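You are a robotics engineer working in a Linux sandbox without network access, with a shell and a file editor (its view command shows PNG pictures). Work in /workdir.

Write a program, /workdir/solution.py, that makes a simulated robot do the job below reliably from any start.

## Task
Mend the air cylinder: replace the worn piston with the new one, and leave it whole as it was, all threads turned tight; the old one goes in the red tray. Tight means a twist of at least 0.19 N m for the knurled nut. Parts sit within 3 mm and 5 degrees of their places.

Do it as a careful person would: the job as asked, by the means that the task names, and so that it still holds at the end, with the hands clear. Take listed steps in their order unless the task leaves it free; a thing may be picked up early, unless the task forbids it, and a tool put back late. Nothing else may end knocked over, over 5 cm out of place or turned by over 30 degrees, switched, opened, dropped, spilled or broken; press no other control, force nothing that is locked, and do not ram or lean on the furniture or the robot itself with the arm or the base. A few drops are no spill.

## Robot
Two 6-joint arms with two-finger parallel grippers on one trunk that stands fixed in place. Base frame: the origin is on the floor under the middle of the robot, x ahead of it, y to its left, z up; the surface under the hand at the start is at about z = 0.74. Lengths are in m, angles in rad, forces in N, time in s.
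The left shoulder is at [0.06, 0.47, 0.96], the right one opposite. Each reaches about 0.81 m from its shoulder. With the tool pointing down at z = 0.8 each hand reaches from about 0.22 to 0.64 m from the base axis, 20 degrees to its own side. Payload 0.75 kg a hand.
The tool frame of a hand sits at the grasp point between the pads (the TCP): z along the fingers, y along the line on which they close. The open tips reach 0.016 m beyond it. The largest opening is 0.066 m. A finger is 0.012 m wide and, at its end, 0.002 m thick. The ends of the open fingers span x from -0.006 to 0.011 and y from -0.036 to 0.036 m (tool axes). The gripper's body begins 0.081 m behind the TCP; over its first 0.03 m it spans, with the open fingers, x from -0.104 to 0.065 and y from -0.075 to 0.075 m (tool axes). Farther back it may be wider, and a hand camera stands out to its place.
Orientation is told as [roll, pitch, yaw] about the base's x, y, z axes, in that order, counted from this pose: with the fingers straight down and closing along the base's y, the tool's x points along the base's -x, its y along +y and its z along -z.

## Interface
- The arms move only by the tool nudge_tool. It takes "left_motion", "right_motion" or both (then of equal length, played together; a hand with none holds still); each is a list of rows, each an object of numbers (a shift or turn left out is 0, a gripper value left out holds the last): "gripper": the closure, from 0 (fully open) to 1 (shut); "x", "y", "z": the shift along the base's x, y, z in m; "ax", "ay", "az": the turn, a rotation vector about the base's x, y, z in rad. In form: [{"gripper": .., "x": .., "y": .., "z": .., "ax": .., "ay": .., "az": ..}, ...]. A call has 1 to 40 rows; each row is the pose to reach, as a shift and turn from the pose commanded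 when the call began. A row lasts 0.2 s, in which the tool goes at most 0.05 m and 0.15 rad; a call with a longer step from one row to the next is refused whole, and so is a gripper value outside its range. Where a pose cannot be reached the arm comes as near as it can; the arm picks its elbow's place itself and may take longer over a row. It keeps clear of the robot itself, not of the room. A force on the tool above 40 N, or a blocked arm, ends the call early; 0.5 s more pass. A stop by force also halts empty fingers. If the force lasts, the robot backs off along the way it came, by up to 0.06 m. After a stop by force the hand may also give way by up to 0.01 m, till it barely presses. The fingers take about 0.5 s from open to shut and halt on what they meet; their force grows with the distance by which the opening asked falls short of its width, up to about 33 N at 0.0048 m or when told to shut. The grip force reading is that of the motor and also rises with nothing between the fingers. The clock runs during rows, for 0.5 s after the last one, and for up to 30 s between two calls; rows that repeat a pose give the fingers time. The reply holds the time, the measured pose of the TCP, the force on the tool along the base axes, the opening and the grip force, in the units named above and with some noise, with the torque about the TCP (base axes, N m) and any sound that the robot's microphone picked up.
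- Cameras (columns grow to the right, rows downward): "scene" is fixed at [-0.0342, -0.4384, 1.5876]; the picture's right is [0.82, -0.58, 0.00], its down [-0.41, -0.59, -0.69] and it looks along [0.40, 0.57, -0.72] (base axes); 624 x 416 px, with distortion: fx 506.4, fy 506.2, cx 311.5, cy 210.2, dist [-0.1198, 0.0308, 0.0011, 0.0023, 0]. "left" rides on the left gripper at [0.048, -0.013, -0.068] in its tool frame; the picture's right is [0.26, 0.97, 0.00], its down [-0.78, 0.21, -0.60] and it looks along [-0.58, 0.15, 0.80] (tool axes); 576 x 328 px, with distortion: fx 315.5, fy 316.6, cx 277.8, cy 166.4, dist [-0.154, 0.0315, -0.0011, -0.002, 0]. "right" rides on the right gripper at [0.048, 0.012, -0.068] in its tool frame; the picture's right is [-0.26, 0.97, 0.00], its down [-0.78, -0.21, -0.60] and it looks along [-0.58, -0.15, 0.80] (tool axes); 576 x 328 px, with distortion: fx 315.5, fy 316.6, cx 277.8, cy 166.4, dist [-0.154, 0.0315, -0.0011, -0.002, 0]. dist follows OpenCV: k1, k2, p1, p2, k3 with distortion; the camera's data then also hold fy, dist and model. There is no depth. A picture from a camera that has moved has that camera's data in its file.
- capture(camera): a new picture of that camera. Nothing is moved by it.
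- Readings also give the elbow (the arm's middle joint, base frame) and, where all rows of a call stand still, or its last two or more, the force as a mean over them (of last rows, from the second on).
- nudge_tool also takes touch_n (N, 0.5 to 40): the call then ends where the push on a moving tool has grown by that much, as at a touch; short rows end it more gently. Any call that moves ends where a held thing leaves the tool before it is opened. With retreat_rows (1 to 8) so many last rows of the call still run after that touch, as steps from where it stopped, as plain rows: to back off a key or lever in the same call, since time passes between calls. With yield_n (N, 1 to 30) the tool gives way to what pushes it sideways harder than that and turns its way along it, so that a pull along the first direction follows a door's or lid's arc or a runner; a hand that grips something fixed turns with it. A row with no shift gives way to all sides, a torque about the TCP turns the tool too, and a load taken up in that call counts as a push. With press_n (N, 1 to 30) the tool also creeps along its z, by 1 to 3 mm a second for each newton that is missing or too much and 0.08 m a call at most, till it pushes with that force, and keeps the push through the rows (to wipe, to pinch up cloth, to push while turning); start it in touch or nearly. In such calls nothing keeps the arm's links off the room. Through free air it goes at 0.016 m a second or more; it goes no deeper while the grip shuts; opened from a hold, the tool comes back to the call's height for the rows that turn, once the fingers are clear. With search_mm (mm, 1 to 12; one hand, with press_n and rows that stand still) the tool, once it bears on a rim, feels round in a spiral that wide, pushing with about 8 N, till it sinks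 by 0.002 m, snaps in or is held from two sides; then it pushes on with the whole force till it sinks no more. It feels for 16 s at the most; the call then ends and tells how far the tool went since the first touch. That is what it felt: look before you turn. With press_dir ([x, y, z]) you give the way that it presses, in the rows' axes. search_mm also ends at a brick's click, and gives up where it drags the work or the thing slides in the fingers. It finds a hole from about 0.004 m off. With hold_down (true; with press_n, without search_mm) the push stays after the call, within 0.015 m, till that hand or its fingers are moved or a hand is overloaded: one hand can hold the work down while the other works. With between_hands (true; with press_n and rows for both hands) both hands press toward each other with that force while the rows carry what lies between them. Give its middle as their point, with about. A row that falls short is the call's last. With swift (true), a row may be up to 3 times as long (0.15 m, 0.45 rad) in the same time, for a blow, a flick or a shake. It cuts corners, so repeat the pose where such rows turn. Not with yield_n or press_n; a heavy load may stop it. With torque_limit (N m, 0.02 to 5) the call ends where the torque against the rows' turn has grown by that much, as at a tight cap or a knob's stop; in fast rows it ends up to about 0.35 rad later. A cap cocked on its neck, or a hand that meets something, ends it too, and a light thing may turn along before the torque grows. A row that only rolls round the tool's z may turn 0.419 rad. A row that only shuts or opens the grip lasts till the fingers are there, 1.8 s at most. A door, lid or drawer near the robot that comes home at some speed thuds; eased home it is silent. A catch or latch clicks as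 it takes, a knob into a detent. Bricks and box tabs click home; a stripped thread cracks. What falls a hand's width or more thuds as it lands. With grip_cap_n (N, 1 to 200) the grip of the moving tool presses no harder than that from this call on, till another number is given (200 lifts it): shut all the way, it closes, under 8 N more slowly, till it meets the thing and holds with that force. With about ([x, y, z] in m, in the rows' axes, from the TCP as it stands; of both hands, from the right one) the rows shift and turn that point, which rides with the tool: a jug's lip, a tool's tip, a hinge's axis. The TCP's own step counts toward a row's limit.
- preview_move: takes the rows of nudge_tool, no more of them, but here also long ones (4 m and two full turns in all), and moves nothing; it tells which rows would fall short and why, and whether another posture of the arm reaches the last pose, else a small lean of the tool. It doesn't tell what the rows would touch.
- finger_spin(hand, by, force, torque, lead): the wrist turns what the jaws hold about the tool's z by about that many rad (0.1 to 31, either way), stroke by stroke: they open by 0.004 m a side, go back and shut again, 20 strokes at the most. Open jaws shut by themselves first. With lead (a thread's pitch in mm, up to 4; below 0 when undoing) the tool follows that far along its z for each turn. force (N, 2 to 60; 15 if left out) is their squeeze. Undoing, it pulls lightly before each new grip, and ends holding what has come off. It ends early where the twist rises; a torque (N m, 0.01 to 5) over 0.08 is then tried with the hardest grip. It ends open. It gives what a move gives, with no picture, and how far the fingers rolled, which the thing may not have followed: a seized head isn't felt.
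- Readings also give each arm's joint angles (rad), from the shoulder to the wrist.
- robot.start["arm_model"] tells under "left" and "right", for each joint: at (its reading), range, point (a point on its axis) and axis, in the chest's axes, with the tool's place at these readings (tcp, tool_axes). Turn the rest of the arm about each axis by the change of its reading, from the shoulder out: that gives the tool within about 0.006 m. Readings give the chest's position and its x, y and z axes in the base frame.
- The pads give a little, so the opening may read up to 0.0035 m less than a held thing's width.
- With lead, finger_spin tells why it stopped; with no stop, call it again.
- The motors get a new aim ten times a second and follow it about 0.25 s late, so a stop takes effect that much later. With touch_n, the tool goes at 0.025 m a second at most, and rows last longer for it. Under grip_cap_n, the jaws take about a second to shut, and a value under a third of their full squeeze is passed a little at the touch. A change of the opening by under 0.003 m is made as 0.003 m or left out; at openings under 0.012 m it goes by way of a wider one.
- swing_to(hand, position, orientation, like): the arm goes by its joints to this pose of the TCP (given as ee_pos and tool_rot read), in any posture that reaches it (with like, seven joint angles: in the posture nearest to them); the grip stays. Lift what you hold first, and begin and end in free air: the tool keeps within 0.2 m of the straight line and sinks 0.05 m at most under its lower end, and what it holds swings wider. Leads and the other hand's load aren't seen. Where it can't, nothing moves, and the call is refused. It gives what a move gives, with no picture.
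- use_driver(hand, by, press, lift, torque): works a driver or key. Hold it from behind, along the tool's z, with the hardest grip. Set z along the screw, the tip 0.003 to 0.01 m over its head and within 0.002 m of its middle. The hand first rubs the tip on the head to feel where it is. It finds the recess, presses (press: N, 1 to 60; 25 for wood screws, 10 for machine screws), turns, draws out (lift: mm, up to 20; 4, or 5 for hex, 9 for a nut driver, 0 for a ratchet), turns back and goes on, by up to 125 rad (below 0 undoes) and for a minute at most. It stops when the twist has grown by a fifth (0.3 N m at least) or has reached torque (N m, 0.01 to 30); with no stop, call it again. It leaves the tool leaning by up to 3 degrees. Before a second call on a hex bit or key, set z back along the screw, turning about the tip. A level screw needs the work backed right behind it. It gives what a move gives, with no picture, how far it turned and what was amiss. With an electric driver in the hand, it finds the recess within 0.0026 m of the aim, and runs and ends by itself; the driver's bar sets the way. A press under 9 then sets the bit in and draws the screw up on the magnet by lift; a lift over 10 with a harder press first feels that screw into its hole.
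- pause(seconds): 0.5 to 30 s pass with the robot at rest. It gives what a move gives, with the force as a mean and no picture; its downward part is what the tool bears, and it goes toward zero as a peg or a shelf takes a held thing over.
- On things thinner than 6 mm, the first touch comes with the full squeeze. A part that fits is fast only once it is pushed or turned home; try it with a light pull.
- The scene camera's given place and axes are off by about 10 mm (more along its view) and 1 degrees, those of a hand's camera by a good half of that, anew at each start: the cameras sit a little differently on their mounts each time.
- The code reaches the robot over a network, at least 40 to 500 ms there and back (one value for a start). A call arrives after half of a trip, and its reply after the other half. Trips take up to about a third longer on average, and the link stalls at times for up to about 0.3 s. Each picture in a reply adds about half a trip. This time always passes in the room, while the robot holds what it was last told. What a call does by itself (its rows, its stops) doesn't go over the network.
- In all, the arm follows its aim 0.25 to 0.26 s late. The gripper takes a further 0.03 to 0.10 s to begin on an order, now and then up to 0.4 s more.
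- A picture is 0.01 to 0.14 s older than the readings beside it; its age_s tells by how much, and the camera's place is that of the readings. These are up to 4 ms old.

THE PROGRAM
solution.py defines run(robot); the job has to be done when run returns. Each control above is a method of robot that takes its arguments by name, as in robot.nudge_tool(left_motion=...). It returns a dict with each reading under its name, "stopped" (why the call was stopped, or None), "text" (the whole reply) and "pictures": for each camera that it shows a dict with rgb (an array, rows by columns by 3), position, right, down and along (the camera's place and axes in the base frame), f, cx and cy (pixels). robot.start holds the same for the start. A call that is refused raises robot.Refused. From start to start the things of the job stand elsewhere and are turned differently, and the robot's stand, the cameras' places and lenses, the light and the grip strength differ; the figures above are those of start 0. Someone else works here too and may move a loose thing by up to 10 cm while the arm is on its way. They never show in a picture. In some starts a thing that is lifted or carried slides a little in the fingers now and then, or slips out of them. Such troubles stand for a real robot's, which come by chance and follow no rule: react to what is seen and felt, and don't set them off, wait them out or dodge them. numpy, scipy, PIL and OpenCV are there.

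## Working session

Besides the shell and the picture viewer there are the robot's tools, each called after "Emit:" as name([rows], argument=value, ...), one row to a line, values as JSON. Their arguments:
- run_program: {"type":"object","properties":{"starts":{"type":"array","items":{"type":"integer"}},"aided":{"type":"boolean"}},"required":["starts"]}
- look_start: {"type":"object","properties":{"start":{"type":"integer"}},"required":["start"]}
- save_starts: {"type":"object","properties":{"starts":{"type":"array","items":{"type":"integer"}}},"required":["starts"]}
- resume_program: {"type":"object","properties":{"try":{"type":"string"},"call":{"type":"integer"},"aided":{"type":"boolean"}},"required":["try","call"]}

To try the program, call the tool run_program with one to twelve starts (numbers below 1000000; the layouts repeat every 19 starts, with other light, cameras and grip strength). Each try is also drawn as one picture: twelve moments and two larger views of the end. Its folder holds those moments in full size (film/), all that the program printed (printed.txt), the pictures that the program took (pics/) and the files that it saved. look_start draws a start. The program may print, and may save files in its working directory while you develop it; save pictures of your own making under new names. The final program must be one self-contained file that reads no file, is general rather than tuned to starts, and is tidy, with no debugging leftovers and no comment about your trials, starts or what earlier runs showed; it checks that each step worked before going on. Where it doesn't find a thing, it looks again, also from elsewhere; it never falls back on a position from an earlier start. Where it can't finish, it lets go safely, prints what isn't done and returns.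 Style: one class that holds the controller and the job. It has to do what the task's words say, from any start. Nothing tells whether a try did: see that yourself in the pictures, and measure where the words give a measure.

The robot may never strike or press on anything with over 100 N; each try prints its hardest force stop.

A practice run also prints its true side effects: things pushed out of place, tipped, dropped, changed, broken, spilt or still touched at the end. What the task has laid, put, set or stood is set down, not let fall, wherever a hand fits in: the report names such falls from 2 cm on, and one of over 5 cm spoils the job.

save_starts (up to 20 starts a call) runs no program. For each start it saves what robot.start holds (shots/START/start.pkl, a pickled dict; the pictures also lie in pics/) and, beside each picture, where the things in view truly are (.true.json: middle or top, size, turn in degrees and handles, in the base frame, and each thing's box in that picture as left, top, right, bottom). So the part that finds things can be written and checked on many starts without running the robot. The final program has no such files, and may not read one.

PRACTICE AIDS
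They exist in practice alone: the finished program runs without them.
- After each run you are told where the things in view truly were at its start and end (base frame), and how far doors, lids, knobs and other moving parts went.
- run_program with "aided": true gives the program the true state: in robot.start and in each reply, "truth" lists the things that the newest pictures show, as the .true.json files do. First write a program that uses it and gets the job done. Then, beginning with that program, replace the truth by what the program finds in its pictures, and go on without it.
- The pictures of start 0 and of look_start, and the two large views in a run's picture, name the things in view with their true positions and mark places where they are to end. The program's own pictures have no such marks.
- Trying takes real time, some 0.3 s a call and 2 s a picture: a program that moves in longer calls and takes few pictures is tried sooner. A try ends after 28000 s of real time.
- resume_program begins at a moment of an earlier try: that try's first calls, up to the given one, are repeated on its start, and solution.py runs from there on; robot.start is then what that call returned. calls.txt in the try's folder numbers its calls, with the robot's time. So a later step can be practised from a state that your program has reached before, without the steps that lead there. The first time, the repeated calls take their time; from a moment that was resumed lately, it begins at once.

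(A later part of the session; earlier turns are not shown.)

Emit:
run_program(starts=[0], aided=true)

```text
start 0: the program ran to its end; ended at 21 s after 31 calls; force stops 0; side effects: none; picture: runs/002_start0/film.png
truly, at the start (base frame, m): new piston middle [0.231, 0.255, 0.802], turned -117.0 degrees; cylinder head middle [0.326, -0.01, 0.839], turned -90.0 degrees; knurled nut middle [0.288, 0.028, 0.846], turned -90.0 degrees; knurled nut middle [0.364, 0.028, 0.846], turned -90.0 degrees; knurled nut middle [0.288, -0.048, 0.846], turned -90.0 degrees; knurled nut middle [0.364, -0.048, 0.846], turned -90.0 degrees; worn piston middle [0.326, -0.01, 0.832], turned -90.0 degrees; red tray top [0.376, 0.187, 0.744], turned -95.0 degrees; red tray middle [0.376, 0.187, 0.755], turned -95.0 degrees; cylinder leaflet middle [0.635, -0.053, 0.873], turned -79.0 degrees; black plug middle [0.412, 0.365, 0.746], turned -90.0 degrees; black lead middle [0.288, 0.39, 0.743]; black plug middle [0.412, 0.415, 0.746], turned -90.0 degrees; black plug middle [0.412, 0.465, 0.746], turned -90.0 degrees; black lead middle [0.288, 0.49, 0.743]; black plug middle [0.412, 0.515, 0.746], turned -90.0 degrees
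truly, at the end (base frame, m): new piston middle [0.231, 0.255, 0.802], turned -117.0 degrees; cylinder head middle [0.326, -0.01, 0.839], turned -90.0 degrees; knurled nut middle [0.288, 0.028, 0.846], turned -90.0 degrees; knurled nut middle [0.364, 0.028, 0.846], turned -90.0 degrees; knurled nut middle [0.288, -0.048, 0.846], turned -90.0 degrees; knurled nut middle [0.364, -0.048, 0.846], turned -90.0 degrees; worn piston middle [0.326, -0.01, 0.832], turned -90.0 degrees; red tray top [0.376, 0.187, 0.744], turned -95.0 degrees; red tray middle [0.376, 0.187, 0.755], turned -95.0 degrees; black plug middle [0.412, 0.365, 0.746], turned -90.0 degrees; black lead middle [0.288, 0.39, 0.743]; cylinder leaflet middle [0.635, -0.053, 0.873], turned -79.0 degrees; black plug middle [0.412, 0.415, 0.746], turned -90.0 degrees; black plug middle [0.412, 0.465, 0.746], turned -90.0 degrees; black lead middle [0.288, 0.49, 0.743]; black plug middle [0.412, 0.515, 0.746], turned -90.0 degrees
ture real 1.33 pics ['right'] stopped None clock None
nudge_tool real 1.17 pics [] stopped None clock 8.3
  want [0.3, -0.01, 1.0] (0, 0, 0) got [0.3038, -0.0076, 0.9896] [-0.017, -0.004, -0.011] F [2.8, 5.4, 0.3]
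capture real 0.91 pics ['right'] stopped None clock None
nudge_tool real 0.80 pics [] stopped None clock 9.5
  want [0.28, -0.01, 0.96] (0, 0, 0) got [0.2801, -0.012, 0.9613] [-0.012, 0.005, -0.002] F [2.0, 4.6, 0.4]
capture real 0.84 pics ['right'] stopped None clock None
nudge_tool real 0.98 pics [] stopped None clock 10.8
  want [0.28, -0.01, 0.925] (0, 0, 0) got [0.2794, -0.012, 0.9273] [0.014, -0.007, -0.003] F [1.6, 2.9, 0.2]
capture real 0.85 pics ['right'] stopped None clock None
nudge_tool real 0.91 pics [] stopped None clock 12.1
  want [0.288, -0.048, 0.93] (0, 0, 0) got [0.2861, -0.0452, 0.9309] [0.0, 0.009, 0.002] F [2.6, 3.7, -0.3]
capture real 1.18 pics ['right'] stopped None clock None
nudge_tool real 0.85 pics [] stopped None clock 13.3
  want [0.288, -0.048, 0.89] (0, 0, 0) got [0.2898, -0.0478, 0.904] [0.021, -0.004, 0.002] F [0.1, 0.8, 0.9]
capture real 0.75 pics ['right'] stopped None clock None
nudge_tool real 0.86 pics [] stopped None clock 14.6
  want [0.288, -0.048, 0.95] (0, 0, 0) got [0.2883, -0.0537, 0.9318] [-0.026, 0.012, 0.003] F [0.6, 0.9, -1.7]
nudge_tool real 0.57 pics [] stopped None clock 15.4
0.25 0.0499 0.0
capture real 0.85 pics ['right'] stopped None clock None
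nudge_tool real 0.97 pics [] stopped None clock 16.6
0.5 0.0329 0.0
capture real 0.90 pics ['right'] stopped None clock None
nudge_tool real 0.87 pics [] stopped None clock 17.9
0.75 0.017 0.1
capture real 1.10 pics ['right'] stopped None clock None
nudge_tool real 1.07 pics [] stopped None clock 19.3
1.0 0.0 25.6
capture real 0.86 pics ['right'] stopped None clock None
nudge_tool real 0.99 pics [] stopped None clock 20.7
0 0.066 0.0
capture real 0.95 pics ['right'] stopped None clock None
preview_move real 0.31 pics [] stopped None clock None
right hand would fall short: row 1 (row 1: joint 2 at its end (1 is at the shoulder); short by 0.026 m and 0.0 rad; no clear posture reaches the last pose from here; it does with the tool turned by [0.524, 0.0, 0.0] rad about the base axes)
preview_move real 0.24 pics [] stopped None clock None
right hand would fall short: row 1 (row 1: the arm is stretched; short by 0.035 m and 0.0 rad; no clear posture reaches the last pose from here; it does with the tool turned by [0.524, 0.0, 0.0] rad about the base axes)
```

```bash
cd /workdir/runs/002_start0; ls . pics film; cat printed.txt | head -80; cat calls.txt | head; ls /workdir /workdir/runs
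```

```text
.:
calls.txt
film
film.png
log.pkl
pics
printed.txt
solution.py

film:
00_0s.png
01_0s.png
02_6s.png
03_6s.png
04_6s.png
05_12s.png
06_12s.png
07_18s.png
08_18s.png
09_18s.png
10_21s.png
11_21s.png

pics:
000_left.json
000_left.png
000_right.json
000_right.png
000_scene.json
000_scene.png
002_right.json
002_right.png
004_right.json
004_right.png
006_right.json
006_right.png
009_right.json
009_right.png
011_right.json
011_right.png
013_right.json
013_right.png
015_right.json
015_right.png
018_right.json
018_right.png
020_right.json
020_right.png
023_right.json
023_right.png
025_right.json
025_right.png
028_right.json
028_right.png
030_right.json
030_right.png
032_right.json
032_right.png
/workdir/runs/002_start0 ['.link', 'solution.py', 'printed.txt', 'pics'] ['Refused', 'start']
dict_keys(['stopped', 'text', 'clock', 'left_ee_pos', 'left_tool_rot', 'left_ft_force', 'left_ft_torque', 'left_opening', 'left_finger_force', 'left_joint angles', 'left_elbow', 'right_ee_pos', 'right_tool_rot', 'right_ft_force', 'right_ft_torque', 'right_opening', 'right_finger_force', 'right_joint angles', 'right_elbow', 'chest position', 'chest axes', 'truth', 'pictures', 'arm_model'])
nudge_tool real 1.05 pics [] stopped None clock 1.1
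  want [0.34, -0.09, 1.05] (0, 0, 0) got [0.3401, -0.0905, 1.0455] [-0.005, 0.004, -0.002] F [-1.4, -1.7, -1.2]
clock: 1.1
left_ee_pos: [0.3361, 0.2484, 1.0651]
left_tool_rot: [0.011, 0.012, -0.002]
left_ft_force: [-0.3, -0.3, -0.8]
left_ft_torque: [0.0, -0.01, -0.02]
left_opening: 0.066
left_finger_force: 0.1
left_joint angles: [0.675, -0.007, 0.0, 1.564, 0.0, 1.602, 0.674]
left_elbow: [0.105, 0.4339, 1.26]
right_ee_pos: [0.3401, -0.0905, 1.0455]
right_tool_rot: [-0.005, 0.004, -0.002]
right_ft_force: [-1.4, -1.7, -1.2]
right_ft_torque: [0.04, -0.02, -0.02]
right_opening: 0.066
right_finger_force: 0.1
right_joint angles: [0.935, 0.414, 0.0, 1.042, 0.0, 1.693, 0.937]
right_elbow: [0.1639, -0.329, 1.2111]
right joints allow a turn about the tool's z of: [2.094, -3.84]
chest position: [-0.0002, -0.0001, 0.9597]
chest axes: [[1.0, 0.0, 0.0], [0.0, 1.0, 0.0], [0.0, 0.0, 1.0]]
dict_keys(['stopped', 'text', 'clock', 'left_ee_pos', 'left_tool_rot', 'left_ft_force', 'left_ft_torque', 'left_opening', 'left_finger_force', 'left_joint angles', 'left_elbow', 'right_ee_pos', 'right_tool_rot', 'right_ft_force', 'right_ft_torque', 'right_opening', 'right_finger_force', 'right_joint angles', 'right_elbow', "right joints allow a turn about the tool's z of", 'chest position', 'chest axes', 'truth', 'pictures'])
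capture real 1.06 pics ['right'] stopped None clock None
taken
dict_keys(['stopped', 'text', 'taken', 'truth', 'pictures'])
nudge_tool real 1.16 pics [] stopped None clock 2.9
  want [0.4, -0.05, 1.0] (0, -0.5, 0.0) got [0.4003, -0.051, 1.0083] [0.016, -0.504, 0.002] F [-0.2, -0.7, 1.7]
capture real 0.93 pics ['right'] stopped None clock None
nudge_tool real 1.20 pics [] stopped None clock 4.6
  want [0.45, -0.13, 0.95] (0, -0.5, 0.0) got [0.4494, -0.1274, 0.9369] [-0.026, -0.487, 0.009] F [2.8, 3.3, -0.6]
capture real 0.95 pics ['right'] stopped None clock None
nudge_tool real 1.25 pics [] stopped None clock 6.4
  want [0.45, 0.0, 0.97] (0, -0.5, 0.0) got [0.4472, -0.0021, 0.9785] [0.011, -0.513, 0.004] F [-2.0, -3.8, -0.8]
capture real 1.33 pics ['right'] stopped None clock None
nudge_tool real 1.17 pics [] stopped None clock 8.3
  want [0.3, -0.01, 1.0] (0, 0, 0) got [0.3038, -0.0076, 0.9896] [-0.017, -0.004, -0.011] F [2.8, 5.4, 0.3]
capture real 0.91 pics ['right'] stopped None clock None
nudge_tool real 0.80 pics [] stopped None clock 9.5
  want [0.28, -0.01, 0.96] (0, 0, 0) got [0.2801, -0.012, 0.9613] [-0.012, 0.005, -0.002] F [2.0, 4.6, 0.4]
capture real 0.84 pics ['right'] stopped None clock None
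nudge_tool real 0.98 pics [] stopped None clock 10.8
  want [0.28, -0.01, 0.925] (0, 0, 0) got [0.2794, -0.012, 0.9273] [0.014, -0.007, -0.003] F [1.6, 2.9, 0.2]
capture real 0.85 pics ['right'] stopped None clock None
nudge_tool real 0.91 pics [] stopped None clock 12.1
  want [0.288, -0.048, 0.93] (0, 0, 0) got [0.2861, -0.0452, 0.9309] [0.0, 0.009, 0.002] F [2.6, 3.7, -0.3]
capture real 1.18 pics ['right'] stopped None clock None
nudge_tool real 0.85 pics [] stopped None clock 13.3
  want [0.288, -0.048, 0.89] (0, 0, 0) got [0.2898, -0.0478, 0.904] [0.021, -0.004, 0.002] F [0.1, 0.8, 0.9]
capture real 0.75 pics ['right'] stopped None clock None
nudge_tool real 0.86 pics [] stopped None clock 14.6
  want [0.288, -0.048, 0.95] (0, 0, 0) got [0.2883, -0.0537, 0.9318] [-0.026, 0.012, 0.003] F [0.6, 0.9, -1.7]
nudge_tool real 0.57 pics [] stopped None clock 15.4
0.25 0.0499 0.0
capture real 0.85 pics ['right'] stopped None clock None
nudge_tool real 0.97 pics [] stopped None clock 16.6
0.5 0.0329 0.0
capture real 0.90 pics ['right'] stopped None clock None
nudge_tool real 0.87 pics [] stopped None clock 17.9
0.75 0.017 0.1
capture real 1.10 pics ['right'] stopped None clock None
nudge_tool real 1.07 pics [] stopped None clock 19.3
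1.0 0.0 25.6
capture real 0.86 pics ['right'] stopped None clock None
nudge_tool real 0.99 pics [] stopped None clock 20.7
0 0.066 0.0
capture real 0.95 pics ['right'] stopped None clock None
preview_move real 0.31 pics [] stopped None clock None
right hand would fall short: row 1 (row 1: joint 2 at its end (1 is at the shoulder); short by 0.026 m and 0.0 rad; no clear posture reaches the last pose from here; it does with the tool turned by [0.524, 0.0, 0.0] rad about the base axes)
preview_move real 0.24 pics [] stopped None clock None
right hand would fall short: row 1 (row 1: the arm is stretched; short by 0.035 m and 0.0 rad; no clear posture reaches the last pose from here; it does with the tool turned by [0.524, 0.0, 0.0] rad about the base axes)
1 1.1 s nudge_tool
2 1.2 s capture
3 2.9 s nudge_tool
4 3.0 s capture
5 4.6 s nudge_tool
6 4.7 s capture
7 6.4 s nudge_tool
8 6.5 s capture
9 8.3 s nudge_tool
10 8.4 s capture
/workdir:
dev
pics
runs
shots
solution.py
start0

/workdir/runs:
002_start0
```

View /workdir/runs/002_start0/film.png

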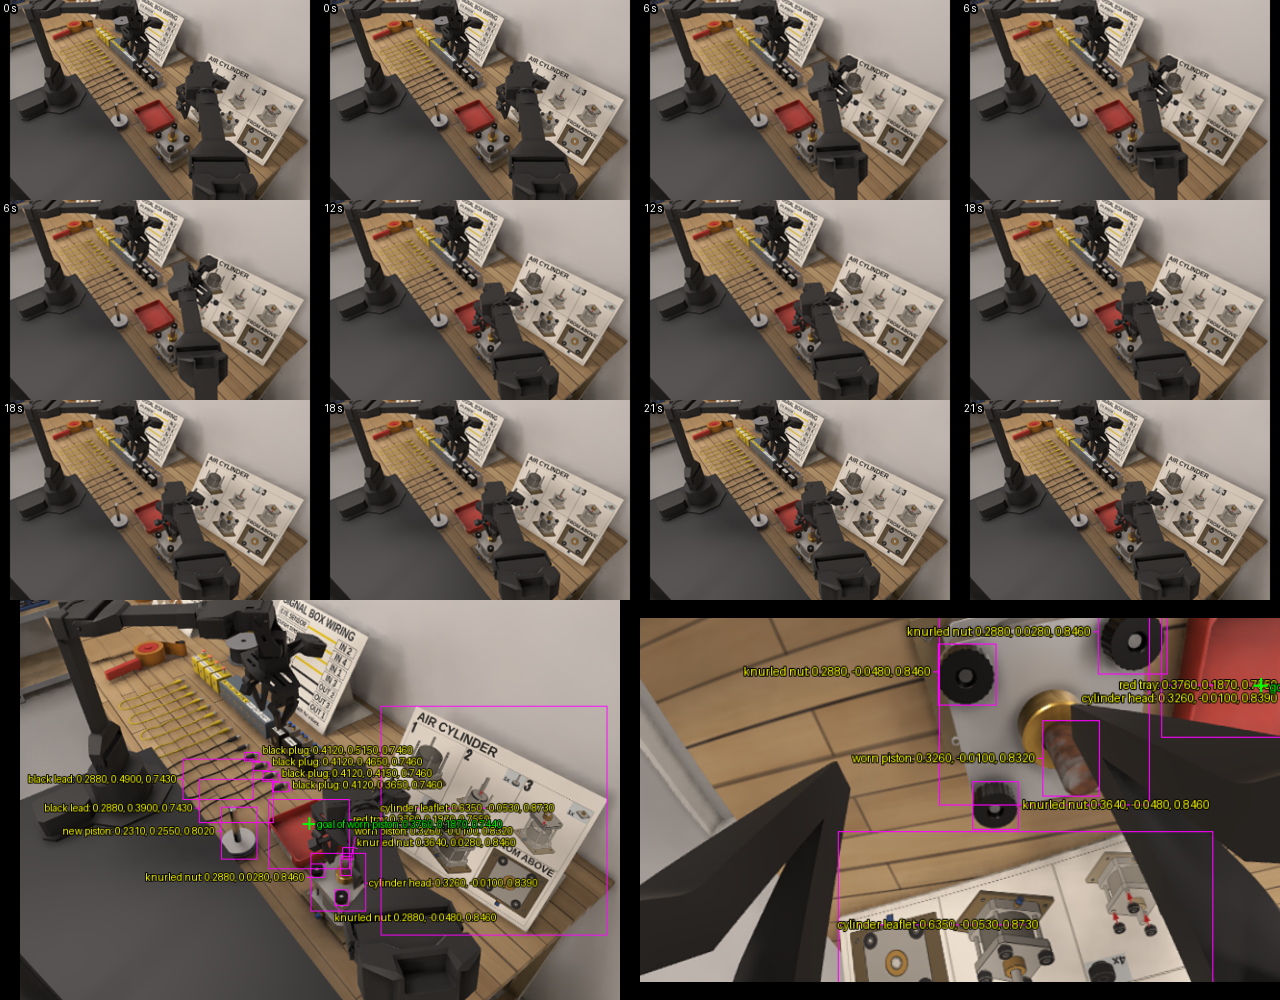

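```bash
cd /workdir; cat > dev/mont.py <<'EOF'
import sys,glob
from PIL import Image,ImageDraw
def mont(files,out,cols=3,scale=1.0,rot=False):
    ims=[Image.open(f).convert('RGB') for f in files]
    w=int(max(i.width for i in ims)*scale);h=int(max(i.height for i in ims)*scale)
    W=Image.new('RGB',(w*cols,h*((len(ims)+cols-1)//cols)))
    for j,(im,f) in enumerate(zip(ims,files)):
        if rot: im=im.rotate(180)
        im=im.resize((int(im.width*scale),int(im.height*scale)),Image.LANCZOS)
        ImageDraw.Draw(im).text((3,3),f.split('/')[-1],fill=(255,255,0))
        W.paste(im,((j%cols)*w,(j//cols)*h))
    W.save(out)
if __name__=='__main__':
    a=sys.argv
    mont(a[4:],a[1],int(a[2]),abs(float(a[3])),float(a[3])<0)
EOF
P=runs/002_start0/pics; python3 dev/mont.py /tmp/a.png 2 -1.6 $P/004_right.png $P/006_right.png $P/009_right.png $P/011_right.png; python3 dev/mont.py /tmp/b.png 3 1.1 $P/013_right.png $P/015_right.png $P/018_right.png $P/020_right.png $P/023_right.png $P/025_right.png $P/028_right.png $P/030_right.png $P/032_right.png
```

```text
(no output)
```

View /tmp/a.png

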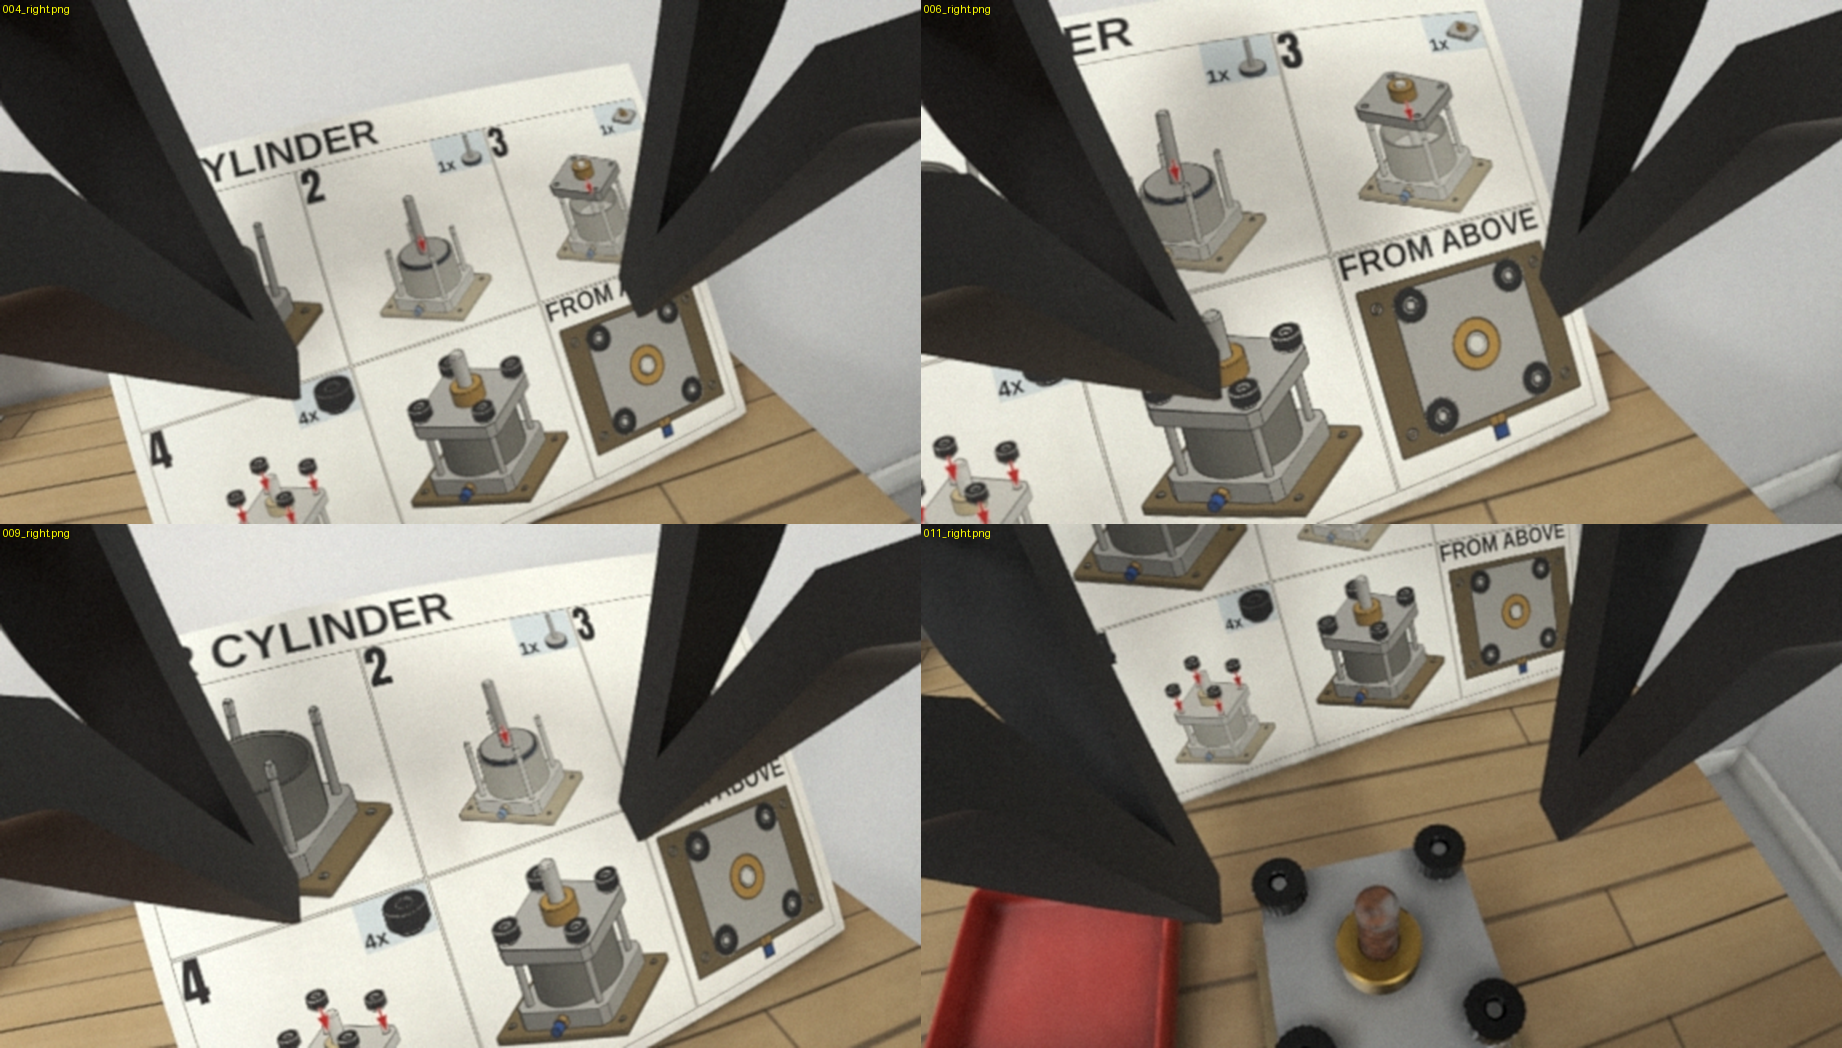

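View /tmp/b.png

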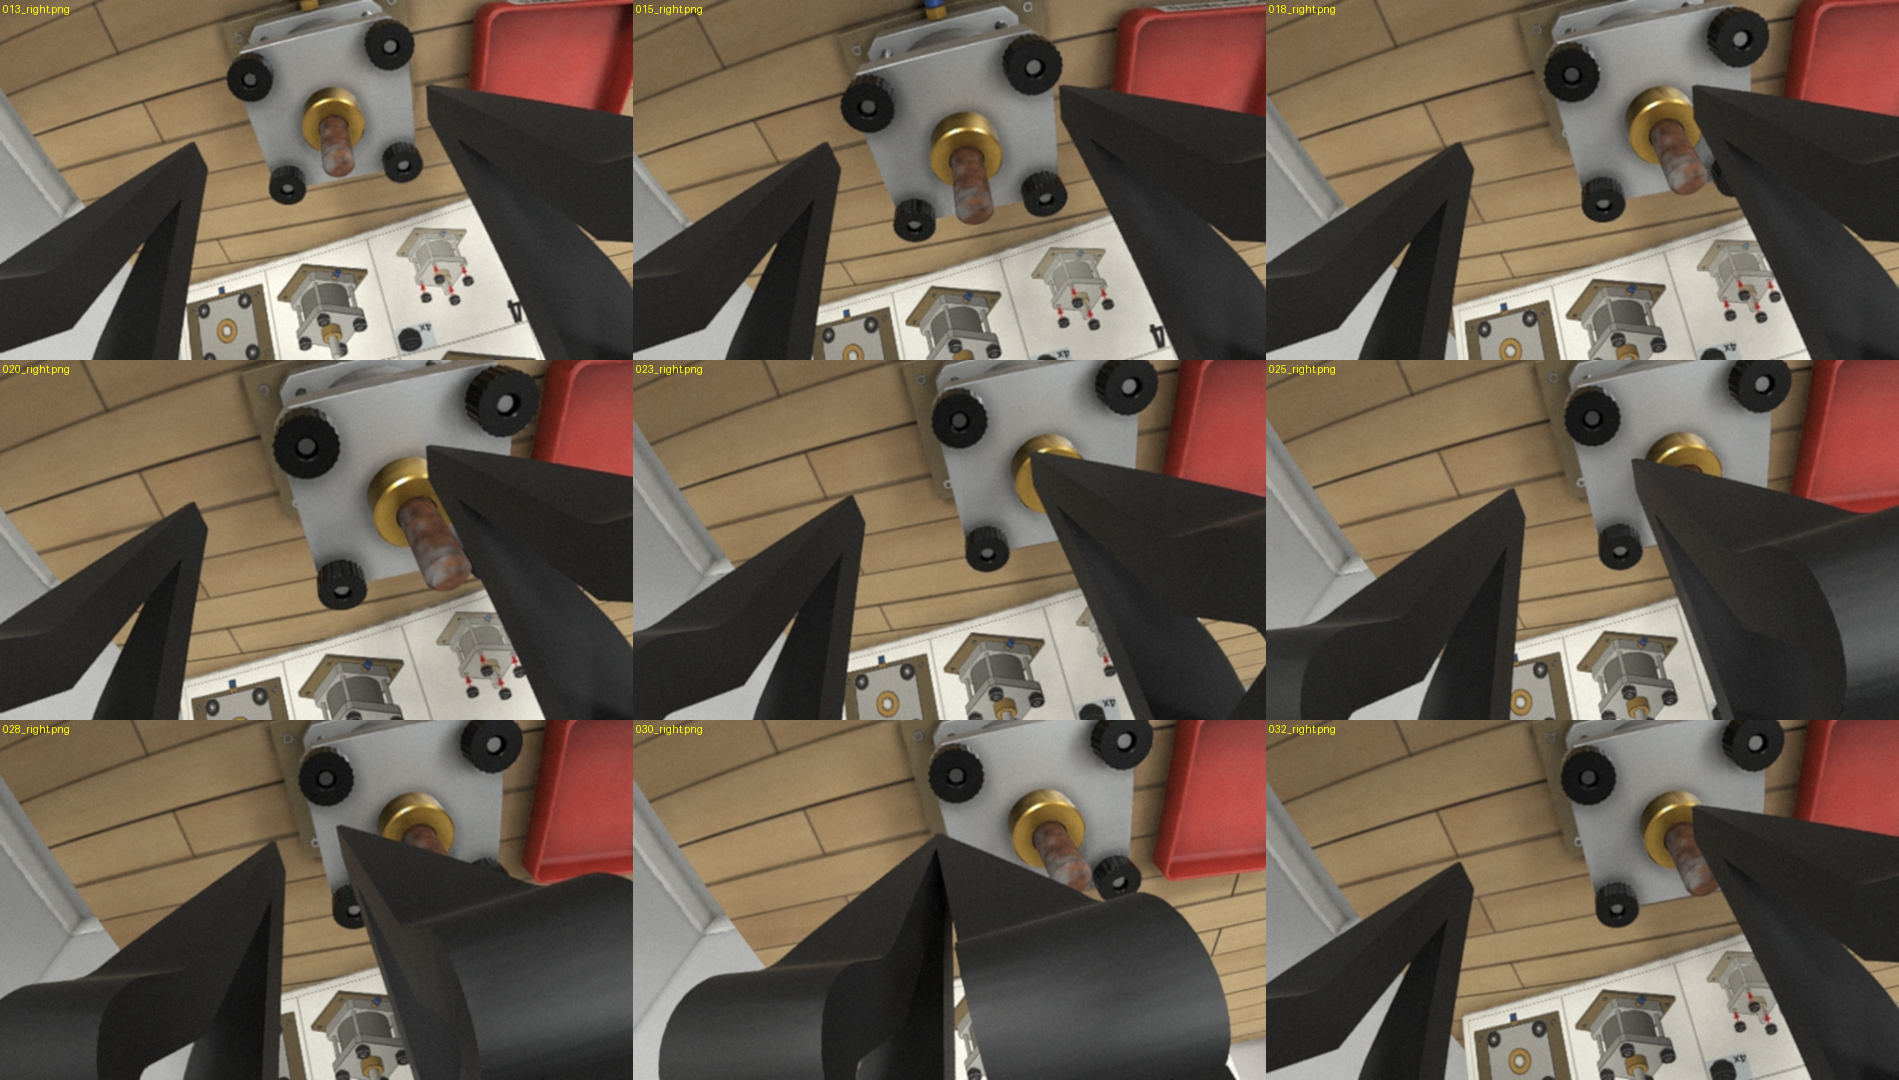

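```bash
cd /workdir; python3 -c "
import json,pickle,numpy as np
np.set_printoptions(precision=4,suppress=True,linewidth=200)
from scipy.spatial.transform import Rotation as Rot
R0=np.diag([-1.,1,-1])
for i in range(19):
    d=pickle.load(open(f'shots/{i}/start.pkl','rb'))
    for h in ('left','right'):
        R=Rot.from_euler('xyz',d[h+'_tool_rot']).as_matrix()@R0
        p=d['pictures'][h]
        m=d['arm_model'][h]
        P=np.array(m['point'])
        print(i,h[0],R.T@(p['position']-d[h+'_ee_pos']),R.T@p['along'],p['f'],p['cx'],p['cy'],p['dist'][:2],p['rgb'].shape[:2],P[1],np.linalg.norm(P[3]-P[1]).round(4),np.linalg.norm(P[5]-P[3]).round(4), np.array(d[h+'_tool_rot']), m['range'][1])
"; python3 dev/mont.py /tmp/a.png 4 0.8 shots/{0,1,2,3,4,5,6,7,8,9,10,11,12,13,14,15,16,17,18}/pics/000_right.png
```

```text
0 l [ 0.0477 -0.0133 -0.0679] [-0.576   0.1498  0.8036] 315.5 277.8 166.4 [-0.154   0.0315] (328, 576) [0.06 0.47 0.  ] 0.3059 0.3001 [ 0.011  0.012 -0.002] [-1.81514, 1.22173]
0 r [ 0.047   0.0123 -0.0676] [-0.577  -0.1555  0.8018] 315.5 277.8 166.4 [-0.154   0.0315] (328, 576) [ 0.06 -0.47  0.  ] 0.3058 0.3 [-0.014  0.011  0.006] [-1.81514, 1.22173]
1 l [ 0.0465 -0.0131 -0.0682] [-0.5764  0.1547  0.8025] 315.5 277.8 166.4 [-0.154   0.0315] (328, 576) [0.06 0.47 0.  ] 0.3058 0.3001 [ 0.014  0.009 -0.004] [-1.81514, 1.22173]
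1 r [ 0.0473  0.0135 -0.0669] [-0.5761 -0.1514  0.8033] 315.5 277.8 166.4 [-0.154   0.0315] (328, 576) [ 0.06 -0.47  0.  ] 0.3058 0.3 [-0.011  0.01   0.003] [-1.81514, 1.22173]
2 l [ 0.0472 -0.0114 -0.068 ] [-0.5767  0.1539  0.8023] 315.5 277.8 166.4 [-0.154   0.0315] (328, 576) [0.06 0.47 0.  ] 0.3059 0.3 [ 0.016  0.011 -0.005] [-1.81514, 1.22173]
2 r [ 0.0484  0.013  -0.0672] [-0.5771 -0.1512  0.8026] 315.5 277.8 166.4 [-0.154   0.0315] (328, 576) [ 0.06 -0.47  0.  ] 0.3058 0.3 [-0.009  0.011  0.002] [-1.81514, 1.22173]
3 l [ 0.0468 -0.0134 -0.0679] [-0.5768  0.1533  0.8024] 315.5 277.8 166.4 [-0.154   0.0315] (328, 576) [0.06 0.47 0.  ] 0.3058 0.3 [ 0.008  0.012 -0.003] [-1.81514, 1.22173]
3 r [ 0.047   0.0131 -0.0673] [-0.5762 -0.1516  0.8031] 315.5 277.8 166.4 [-0.154   0.0315] (328, 576) [ 0.06 -0.47  0.  ] 0.3059 0.2999 [-0.012  0.012  0.005] [-1.81514, 1.22173]
4 l [ 0.048  -0.0134 -0.0677] [-0.5763  0.1532  0.8027] 315.5 277.8 166.4 [-0.154   0.0315] (328, 576) [0.06 0.47 0.  ] 0.3058 0.3 [ 0.007  0.012 -0.002] [-1.81514, 1.22173]
4 r [ 0.0469  0.0128 -0.0674] [-0.5764 -0.1513  0.803 ] 315.5 277.8 166.4 [-0.154   0.0315] (328, 576) [ 0.06 -0.47  0.  ] 0.3058 0.3 [-0.016  0.007  0.006] [-1.81514, 1.22173]
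5 l [ 0.048  -0.0118 -0.0678] [-0.5777  0.1521  0.8019] 315.5 277.8 166.4 [-0.154   0.0315] (328, 576) [0.06 0.47 0.  ] 0.3058 0.3 [ 0.016  0.009 -0.005] [-1.81514, 1.22173]
5 r [ 0.0481  0.0123 -0.0674] [-0.5771 -0.1532  0.8022] 315.5 277.8 166.4 [-0.154   0.0315] (328, 576) [ 0.06 -0.47  0.  ] 0.3059 0.3 [-0.007  0.012  0.002] [-1.81514, 1.22173]
6 l [ 0.0464 -0.013  -0.0679] [-0.5765  0.152   0.8029] 315.5 277.8 166.4 [-0.154   0.0315] (328, 576) [0.06 0.47 0.  ] 0.3058 0.3 [ 0.012  0.01  -0.004] [-1.81514, 1.22173]
6 r [ 0.0474  0.0136 -0.0673] [-0.5759 -0.1536  0.8029] 315.5 277.8 166.4 [-0.154   0.0315] (328, 576) [ 0.06 -0.47  0.  ] 0.3058 0.3001 [-0.014  0.007  0.005] [-1.81514, 1.22173]
7 l [ 0.0482 -0.0132 -0.0679] [-0.5782  0.152   0.8016] 315.5 277.8 166.4 [-0.154   0.0315] (328, 576) [0.06 0.47 0.  ] 0.3059 0.3 [ 0.009  0.014 -0.002] [-1.81514, 1.22173]
7 r [ 0.0468  0.0118 -0.0673] [-0.5769 -0.1528  0.8024] 315.5 277.8 166.4 [-0.154   0.0315] (328, 576) [ 0.06 -0.47  0.  ] 0.3059 0.3 [-0.016  0.01   0.004] [-1.81514, 1.22173]
8 l [ 0.048  -0.0116 -0.0679] [-0.5769  0.1526  0.8025] 315.5 277.8 166.4 [-0.154   0.0315] (328, 576) [0.06 0.47 0.  ] 0.3058 0.3 [ 0.01   0.012 -0.001] [-1.81514, 1.22173]
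8 r [ 0.0479  0.0119 -0.0675] [-0.5764 -0.1519  0.8028] 315.5 277.8 166.4 [-0.154   0.0315] (328, 576) [ 0.06 -0.47  0.  ] 0.3058 0.3 [-0.014  0.009  0.003] [-1.81514, 1.22173]
9 l [ 0.0468 -0.0136 -0.068 ] [-0.5777  0.1538  0.8017] 315.5 277.8 166.4 [-0.154   0.0315] (328, 576) [0.06 0.47 0.  ] 0.3058 0.3 [ 0.014  0.007 -0.005] [-1.81514, 1.22173]
9 r [ 0.047   0.0135 -0.0671] [-0.5785 -0.1522  0.8014] 315.5 277.8 166.4 [-0.154   0.0315] (328, 576) [ 0.06 -0.47  0.  ] 0.3059 0.3 [-0.012  0.009  0.002] [-1.81514, 1.22173]
10 l [ 0.047  -0.0133 -0.068 ] [-0.5779  0.1542  0.8015] 315.5 277.8 166.4 [-0.154   0.0315] (328, 576) [0.06 0.47 0.  ] 0.3059 0.2999 [ 0.009  0.01  -0.004] [-1.81514, 1.22173]
10 r [ 0.0468  0.013  -0.0672] [-0.5783 -0.1518  0.8016] 315.5 277.8 166.4 [-0.154   0.0315] (328, 576) [ 0.06 -0.47  0.  ] 0.3058 0.3 [-0.01   0.012  0.005] [-1.81514, 1.22173]
11 l [ 0.048  -0.0117 -0.068 ] [-0.5762  0.1525  0.803 ] 315.5 277.8 166.4 [-0.154   0.0315] (328, 576) [0.06 0.47 0.  ] 0.3059 0.3 [ 0.012  0.01  -0.005] [-1.81514, 1.22173]
11 r [ 0.0483  0.0121 -0.0671] [-0.5761 -0.1537  0.8028] 315.5 277.8 166.4 [-0.154   0.0315] (328, 576) [ 0.06 -0.47  0.  ] 0.3059 0.2999 [-0.012  0.007  0.002] [-1.81514, 1.22173]
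12 l [ 0.0467 -0.0125 -0.0678] [-0.5782  0.1529  0.8014] 315.5 277.8 166.4 [-0.154   0.0315] (328, 576) [0.06 0.47 0.  ] 0.3059 0.3 [ 0.014  0.011 -0.005] [-1.81514, 1.22173]
12 r [ 0.048   0.013  -0.0673] [-0.5778 -0.1516  0.802 ] 315.5 277.8 166.4 [-0.154   0.0315] (328, 576) [ 0.06 -0.47  0.  ] 0.3058 0.3 [-0.009  0.011  0.004] [-1.81514, 1.22173]
13 l [ 0.0483 -0.0119 -0.0679] [-0.5781  0.1528  0.8015] 315.5 277.8 166.4 [-0.154   0.0315] (328, 576) [0.06 0.47 0.  ] 0.3058 0.3001 [ 0.012  0.011 -0.005] [-1.81514, 1.22173]
13 r [ 0.0476  0.0124 -0.0675] [-0.5771 -0.1535  0.8021] 315.5 277.8 166.4 [-0.154   0.0315] (328, 576) [ 0.06 -0.47  0.  ] 0.3059 0.3 [ 0.021  0.019 -0.002] [-1.81514, 1.22173]
14 l [ 0.0476 -0.0114 -0.0679] [-0.5763  0.1544  0.8025] 315.5 277.8 166.4 [-0.154   0.0315] (328, 576) [0.06 0.47 0.  ] 0.3059 0.2999 [ 0.016  0.007 -0.004] [-1.81514, 1.22173]
14 r [ 0.0485  0.0122 -0.0673] [-0.5765 -0.1521  0.8027] 315.5 277.8 166.4 [-0.154   0.0315] (328, 576) [ 0.06 -0.47  0.  ] 0.3058 0.3001 [-0.01   0.007  0.005] [-1.81514, 1.22173]
15 l [ 0.0483 -0.0132 -0.0678] [-0.5754  0.1538  0.8034] 315.5 277.8 166.4 [-0.154   0.0315] (328, 576) [0.06 0.47 0.  ] 0.3059 0.3 [ 0.012  0.01  -0.003] [-1.81514, 1.22173]
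15 r [ 0.0471  0.0122 -0.0671] [-0.5759 -0.1529  0.8031] 315.5 277.8 166.4 [-0.154   0.0315] (328, 576) [ 0.06 -0.47  0.  ] 0.3059 0.3 [-0.01   0.011  0.002] [-1.81514, 1.22173]
16 l [ 0.047  -0.0123 -0.0679] [-0.5778  0.1556  0.8012] 315.5 277.8 166.4 [-0.154   0.0315] (328, 576) [0.06 0.47 0.  ] 0.3059 0.3 [ 0.01   0.012 -0.004] [-1.81514, 1.22173]
16 r [ 0.0478  0.0133 -0.0675] [-0.5788 -0.1516  0.8013] 315.5 277.8 166.4 [-0.154   0.0315] (328, 576) [ 0.06 -0.47  0.  ] 0.3059 0.3 [-0.012  0.011  0.003] [-1.81514, 1.22173]
17 l [ 0.0485 -0.0119 -0.068 ] [-0.5765  0.1504  0.8032] 315.5 277.8 166.4 [-0.154   0.0315] (328, 576) [0.06 0.47 0.  ] 0.3059 0.3 [ 0.016  0.009 -0.004] [-1.81514, 1.22173]
17 r [ 0.048   0.0119 -0.0671] [-0.5758 -0.1545  0.8028] 315.5 277.8 166.4 [-0.154   0.0315] (328, 576) [ 0.06 -0.47  0.  ] 0.3059 0.3001 [-0.012  0.007  0.003] [-1.81514, 1.22173]
18 l [ 0.0479 -0.0136 -0.0678] [-0.5773  0.1544  0.8018] 315.5 277.8 166.4 [-0.154   0.0315] (328, 576) [0.06 0.47 0.  ] 0.3059 0.3 [ 0.01   0.011 -0.003] [-1.81514, 1.22173]
18 r [ 0.0469  0.0121 -0.0672] [-0.5768 -0.1518  0.8027] 315.5 277.8 166.4 [-0.154   0.0315] (328, 576) [ 0.06 -0.47  0.  ] 0.3058 0.3 [-0.012  0.008  0.004] [-1.81514, 1.22173]
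```

View /tmp/a.png

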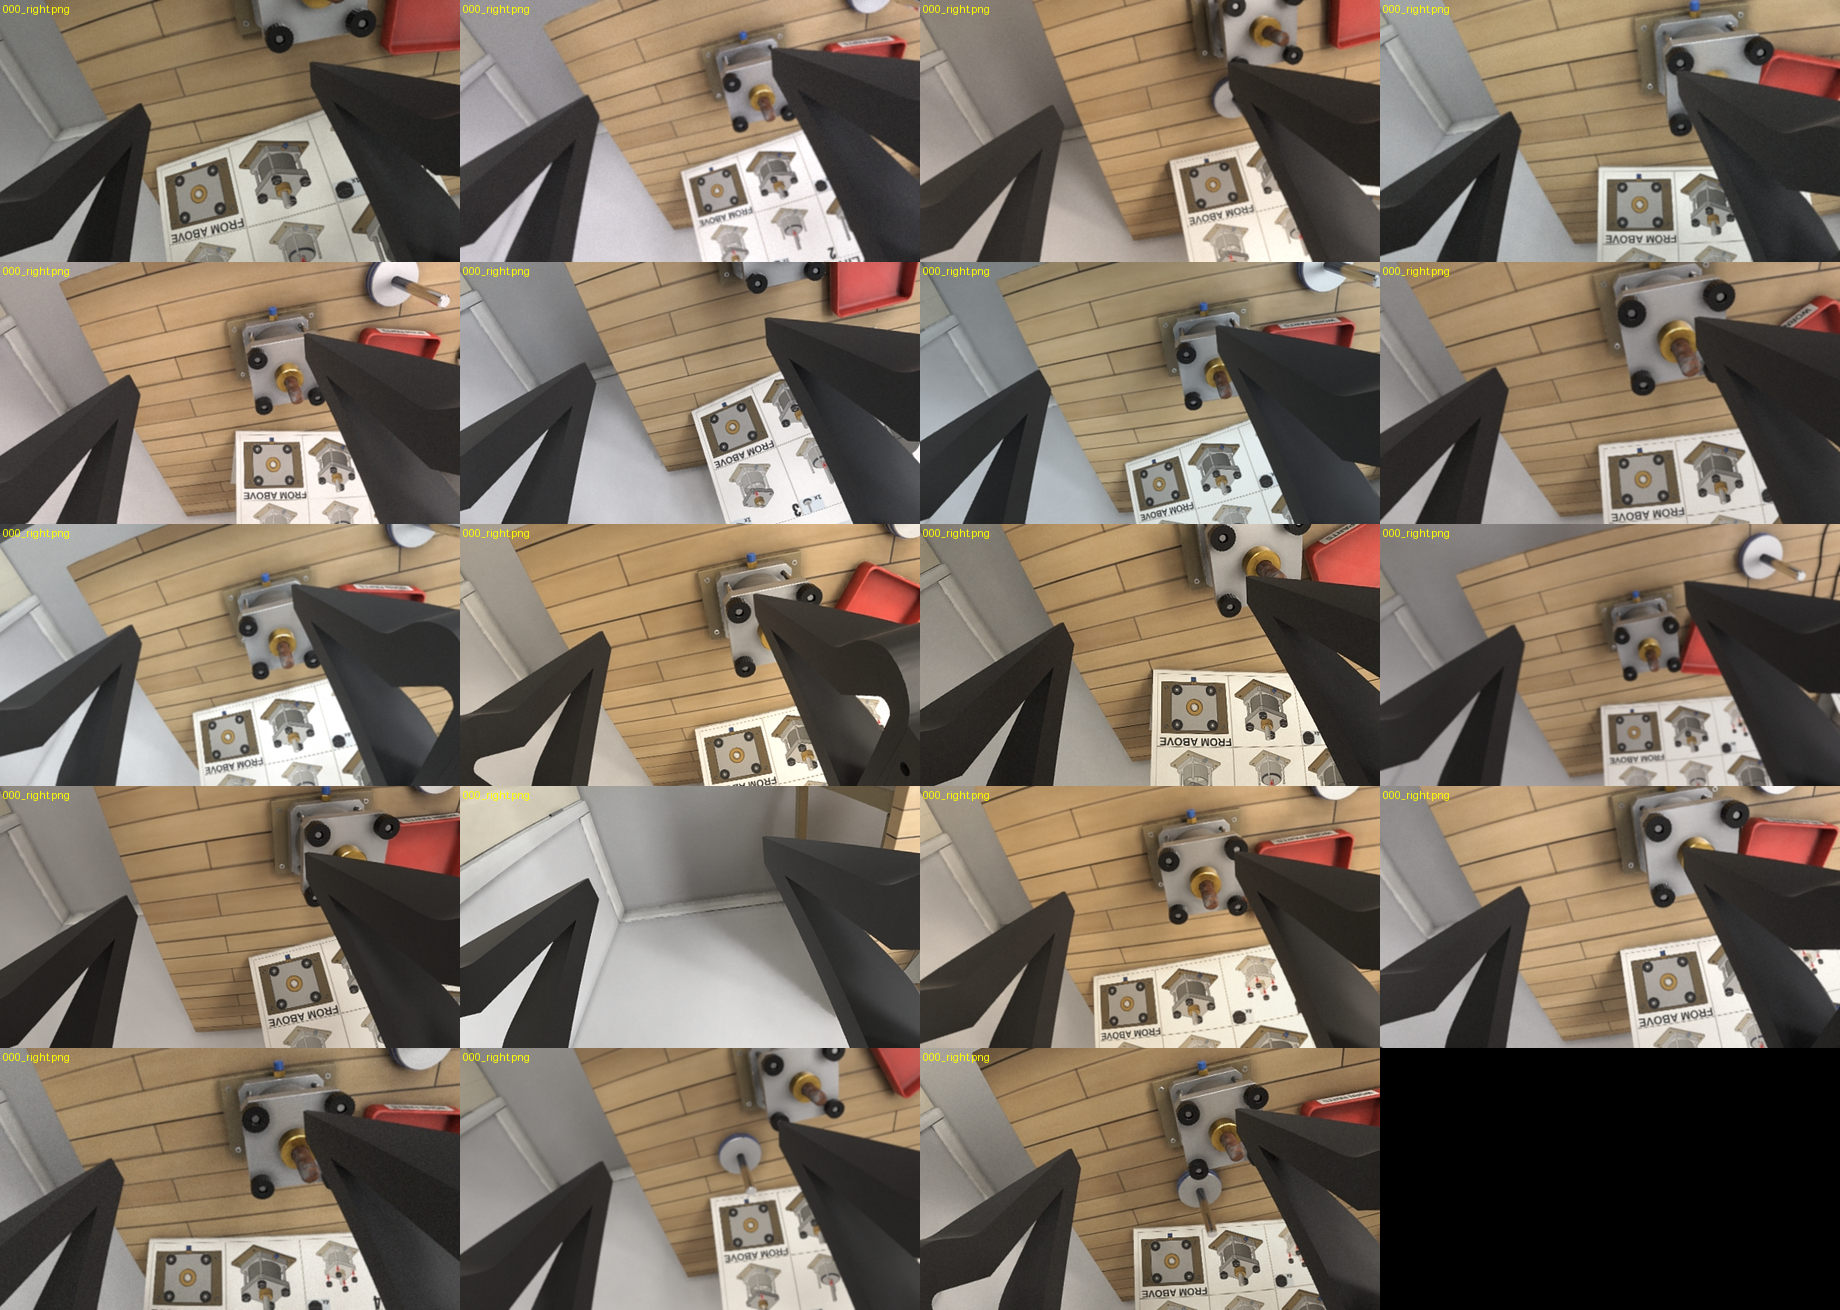

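```bash
cd /workdir && cat > dev/kin.py <<'EOF'
import numpy as np, os, sys, time, pickle
from scipy.spatial.transform import Rotation as Rot
np.set_printoptions(precision=4,suppress=True,linewidth=200)
R0=np.diag([-1.,1,-1])
J6=[0,1,3,4,5,6]
def rotv(w): return Rot.from_rotvec(w).as_matrix()
def logr(R): return Rot.from_matrix(R).as_rotvec()
def T(R=np.eye(3),p=(0,0,0)):
    M=np.eye(4);M[:3,:3]=R;M[:3,3]=p;return M
class Arm:
    def __init__(s,start,h):
        m=start['arm_model'][h]; c=np.array([0,0,0.96])
        s.at=np.array(m['at'])[J6]; s.pt=np.array(m['point'])[J6]+c
        a=np.array(m['axis'])[J6]; s.ax=a/np.linalg.norm(a,axis=1)[:,None]
        s.rng=np.array(m['range'])[J6]
        s.T0=T(Rot.from_matrix(np.array(m['tool_axes']).T).as_matrix(),np.array(m['tcp'])+c)
    def fk(s,q,jac=False):
        M=np.eye(4);A=[];P=[]
        for a,p,d in zip(s.ax,s.pt,q-s.at):
            A.append(M[:3,:3]@a);P.append(M[:3,:3]@p+M[:3,3])
            R=rotv(a*d);M=M@T(R,p-R@p)
        M=M@s.T0
        if jac:
            A=np.array(A);P=np.array(P)
            return M,np.r_[np.cross(A,M[:3,3]-P).T,A.T]
        return M
    def ik(s,M,q):
        q=np.array(q,float)
        for i in range(60):
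            F,J=s.fk(q,True)
            e=np.r_[M[:3,3]-F[:3,3],logr(M[:3,:3]@F[:3,:3].T)]
            if np.abs(e).max()<1e-6: break
            d=J.T@np.linalg.solve(J@J.T+1e-6*np.eye(6),e)
            q=np.clip(q+d*min(1,0.3/np.abs(d).max()),s.rng[:,0],s.rng[:,1])
        return q,np.abs(e).max()
def pose_of(rep,h): return T(Rot.from_euler('xyz',rep[h+'_tool_rot']).as_matrix()@R0,rep[h+'_ee_pos'])
def q_of(rep,h): return np.array(rep[h+'_joint angles'])[J6]
class C:
    def __init__(s,r):
        s.r=r; s.last=r.start; s.log=[]
        s.arm={h:Arm(r.start,h) for h in ('left','right')} if 'arm_model' in r.start else None
        s.cmd={h:pose_of(r.start,h) for h in ('left','right')}
    def call(s,name,**k):
        rep=getattr(s.r,name)(**k)
        if 'left_ee_pos' in rep: s.last=rep
        s.log.append((name,k,rep,{h:s.cmd[h].copy() for h in s.cmd}))
        return rep
    def swing(s,h,M):
        s.cmd[h]=M.copy()
        return s.call('swing_to',hand=h,position=list(map(float,M[:3,3])),orientation=list(map(float,Rot.from_matrix(M[:3,:3]@R0).as_euler('xyz'))))
    def move(s,h,M,step=0.03,hold=0,**k):
        c=s.cmd[h]; d=M[:3,3]-c[:3,3]; w=logr(M[:3,:3]@c[:3,:3].T)
        n=int(max(np.linalg.norm(d)/step,np.linalg.norm(w)/0.12))+1
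        rows=[dict(zip(('x','y','z','ax','ay','az'),map(float,np.r_[d,w]*(i+1)/n))) for i in range(n)]
        rows+=[rows[-1]]*hold
        s.cmd[h]=M.copy()
        return s.call('nudge_tool',**{h+'_motion':rows},**k)
    def save(s): pickle.dump((s.r.start,s.log),open('log.pkl','wb'))
def down(p,yaw=0,lean=(0,0,0)):
    return T(rotv(np.array(lean,float))@rotv([0,0,yaw])@R0,p)
EOF
cat > dev/e2.py <<'EOF'
def run(robot):
    c=C(robot); rng=np.random.default_rng(1)
    cyl=np.array([t for t in robot.start['truth'] if t['name']=='cylinder head'][0]['centre'])
    for h,sg in (('left',1),('right',-1)):
        rep=c.swing(h,down([0.3,0.35*sg,1.05])); print(rep['text'])
    for h,sg in (('right',-1),('left',1)):
        A=c.arm[h]; sh=np.array([0.06,0.47*sg,0.96])
        u=cyl-sh;u[2]=0;u/=np.linalg.norm(u); az=np.arctan2(u[1],u[0])
        n=0;tries=0
        while n<26 and tries<3000:
            tries+=1
            yaw=az+rng.uniform(-1.7,1.7); ln=rng.uniform(-0.05,0.4)*np.cross(u,[0,0,1])+rng.uniform(-.15,.15)*u
            M=down([0,0,0],yaw,ln); d=rng.uniform(0.05,0.13)
            M[:3,3]=cyl+M[:3,:3]@np.array([rng.uniform(0.0,0.05),rng.uniform(-.02,.02),-d])
            if M[2,3]<0.935: continue
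            if np.linalg.norm(M[:3,3]-0.2*M[:3,2]-sh)>0.595: continue
            q,e=A.ik(M,q_of(c.last,h))
            if e>1e-4: continue
            rep=c.move(h,M,hold=1); n+=1
            print(h,q,q-q_of(rep,h),rep['stopped'],rep[h+'_ft_force'])
            c.call('capture',camera=h)
        if h=='right':
            q=q_of(c.last,h); M=c.cmd[h].copy(); M[2,3]+=0.04; M[:3,3]-=0.04*u
            c.move(h,M); q0,_=A.ik(M,q)
            for k in (1,2,3,4,3,2,1,0,-1,-2,-3,-4,-3,-2,-1,0):
                q=q0+k*0.01
                rep=c.move(h,A.fk(q))
                print('hyst',k,q_of(rep,h)-q0,q-q_of(rep,h),rep[h+'_ft_force'],rep[h+'_ft_torque'])
        c.move(h,down([0.3,0.35*sg,1.05]))
    c.save()
EOF
cat dev/kin.py dev/e2.py > solution.py
```

```text
(no output)
```

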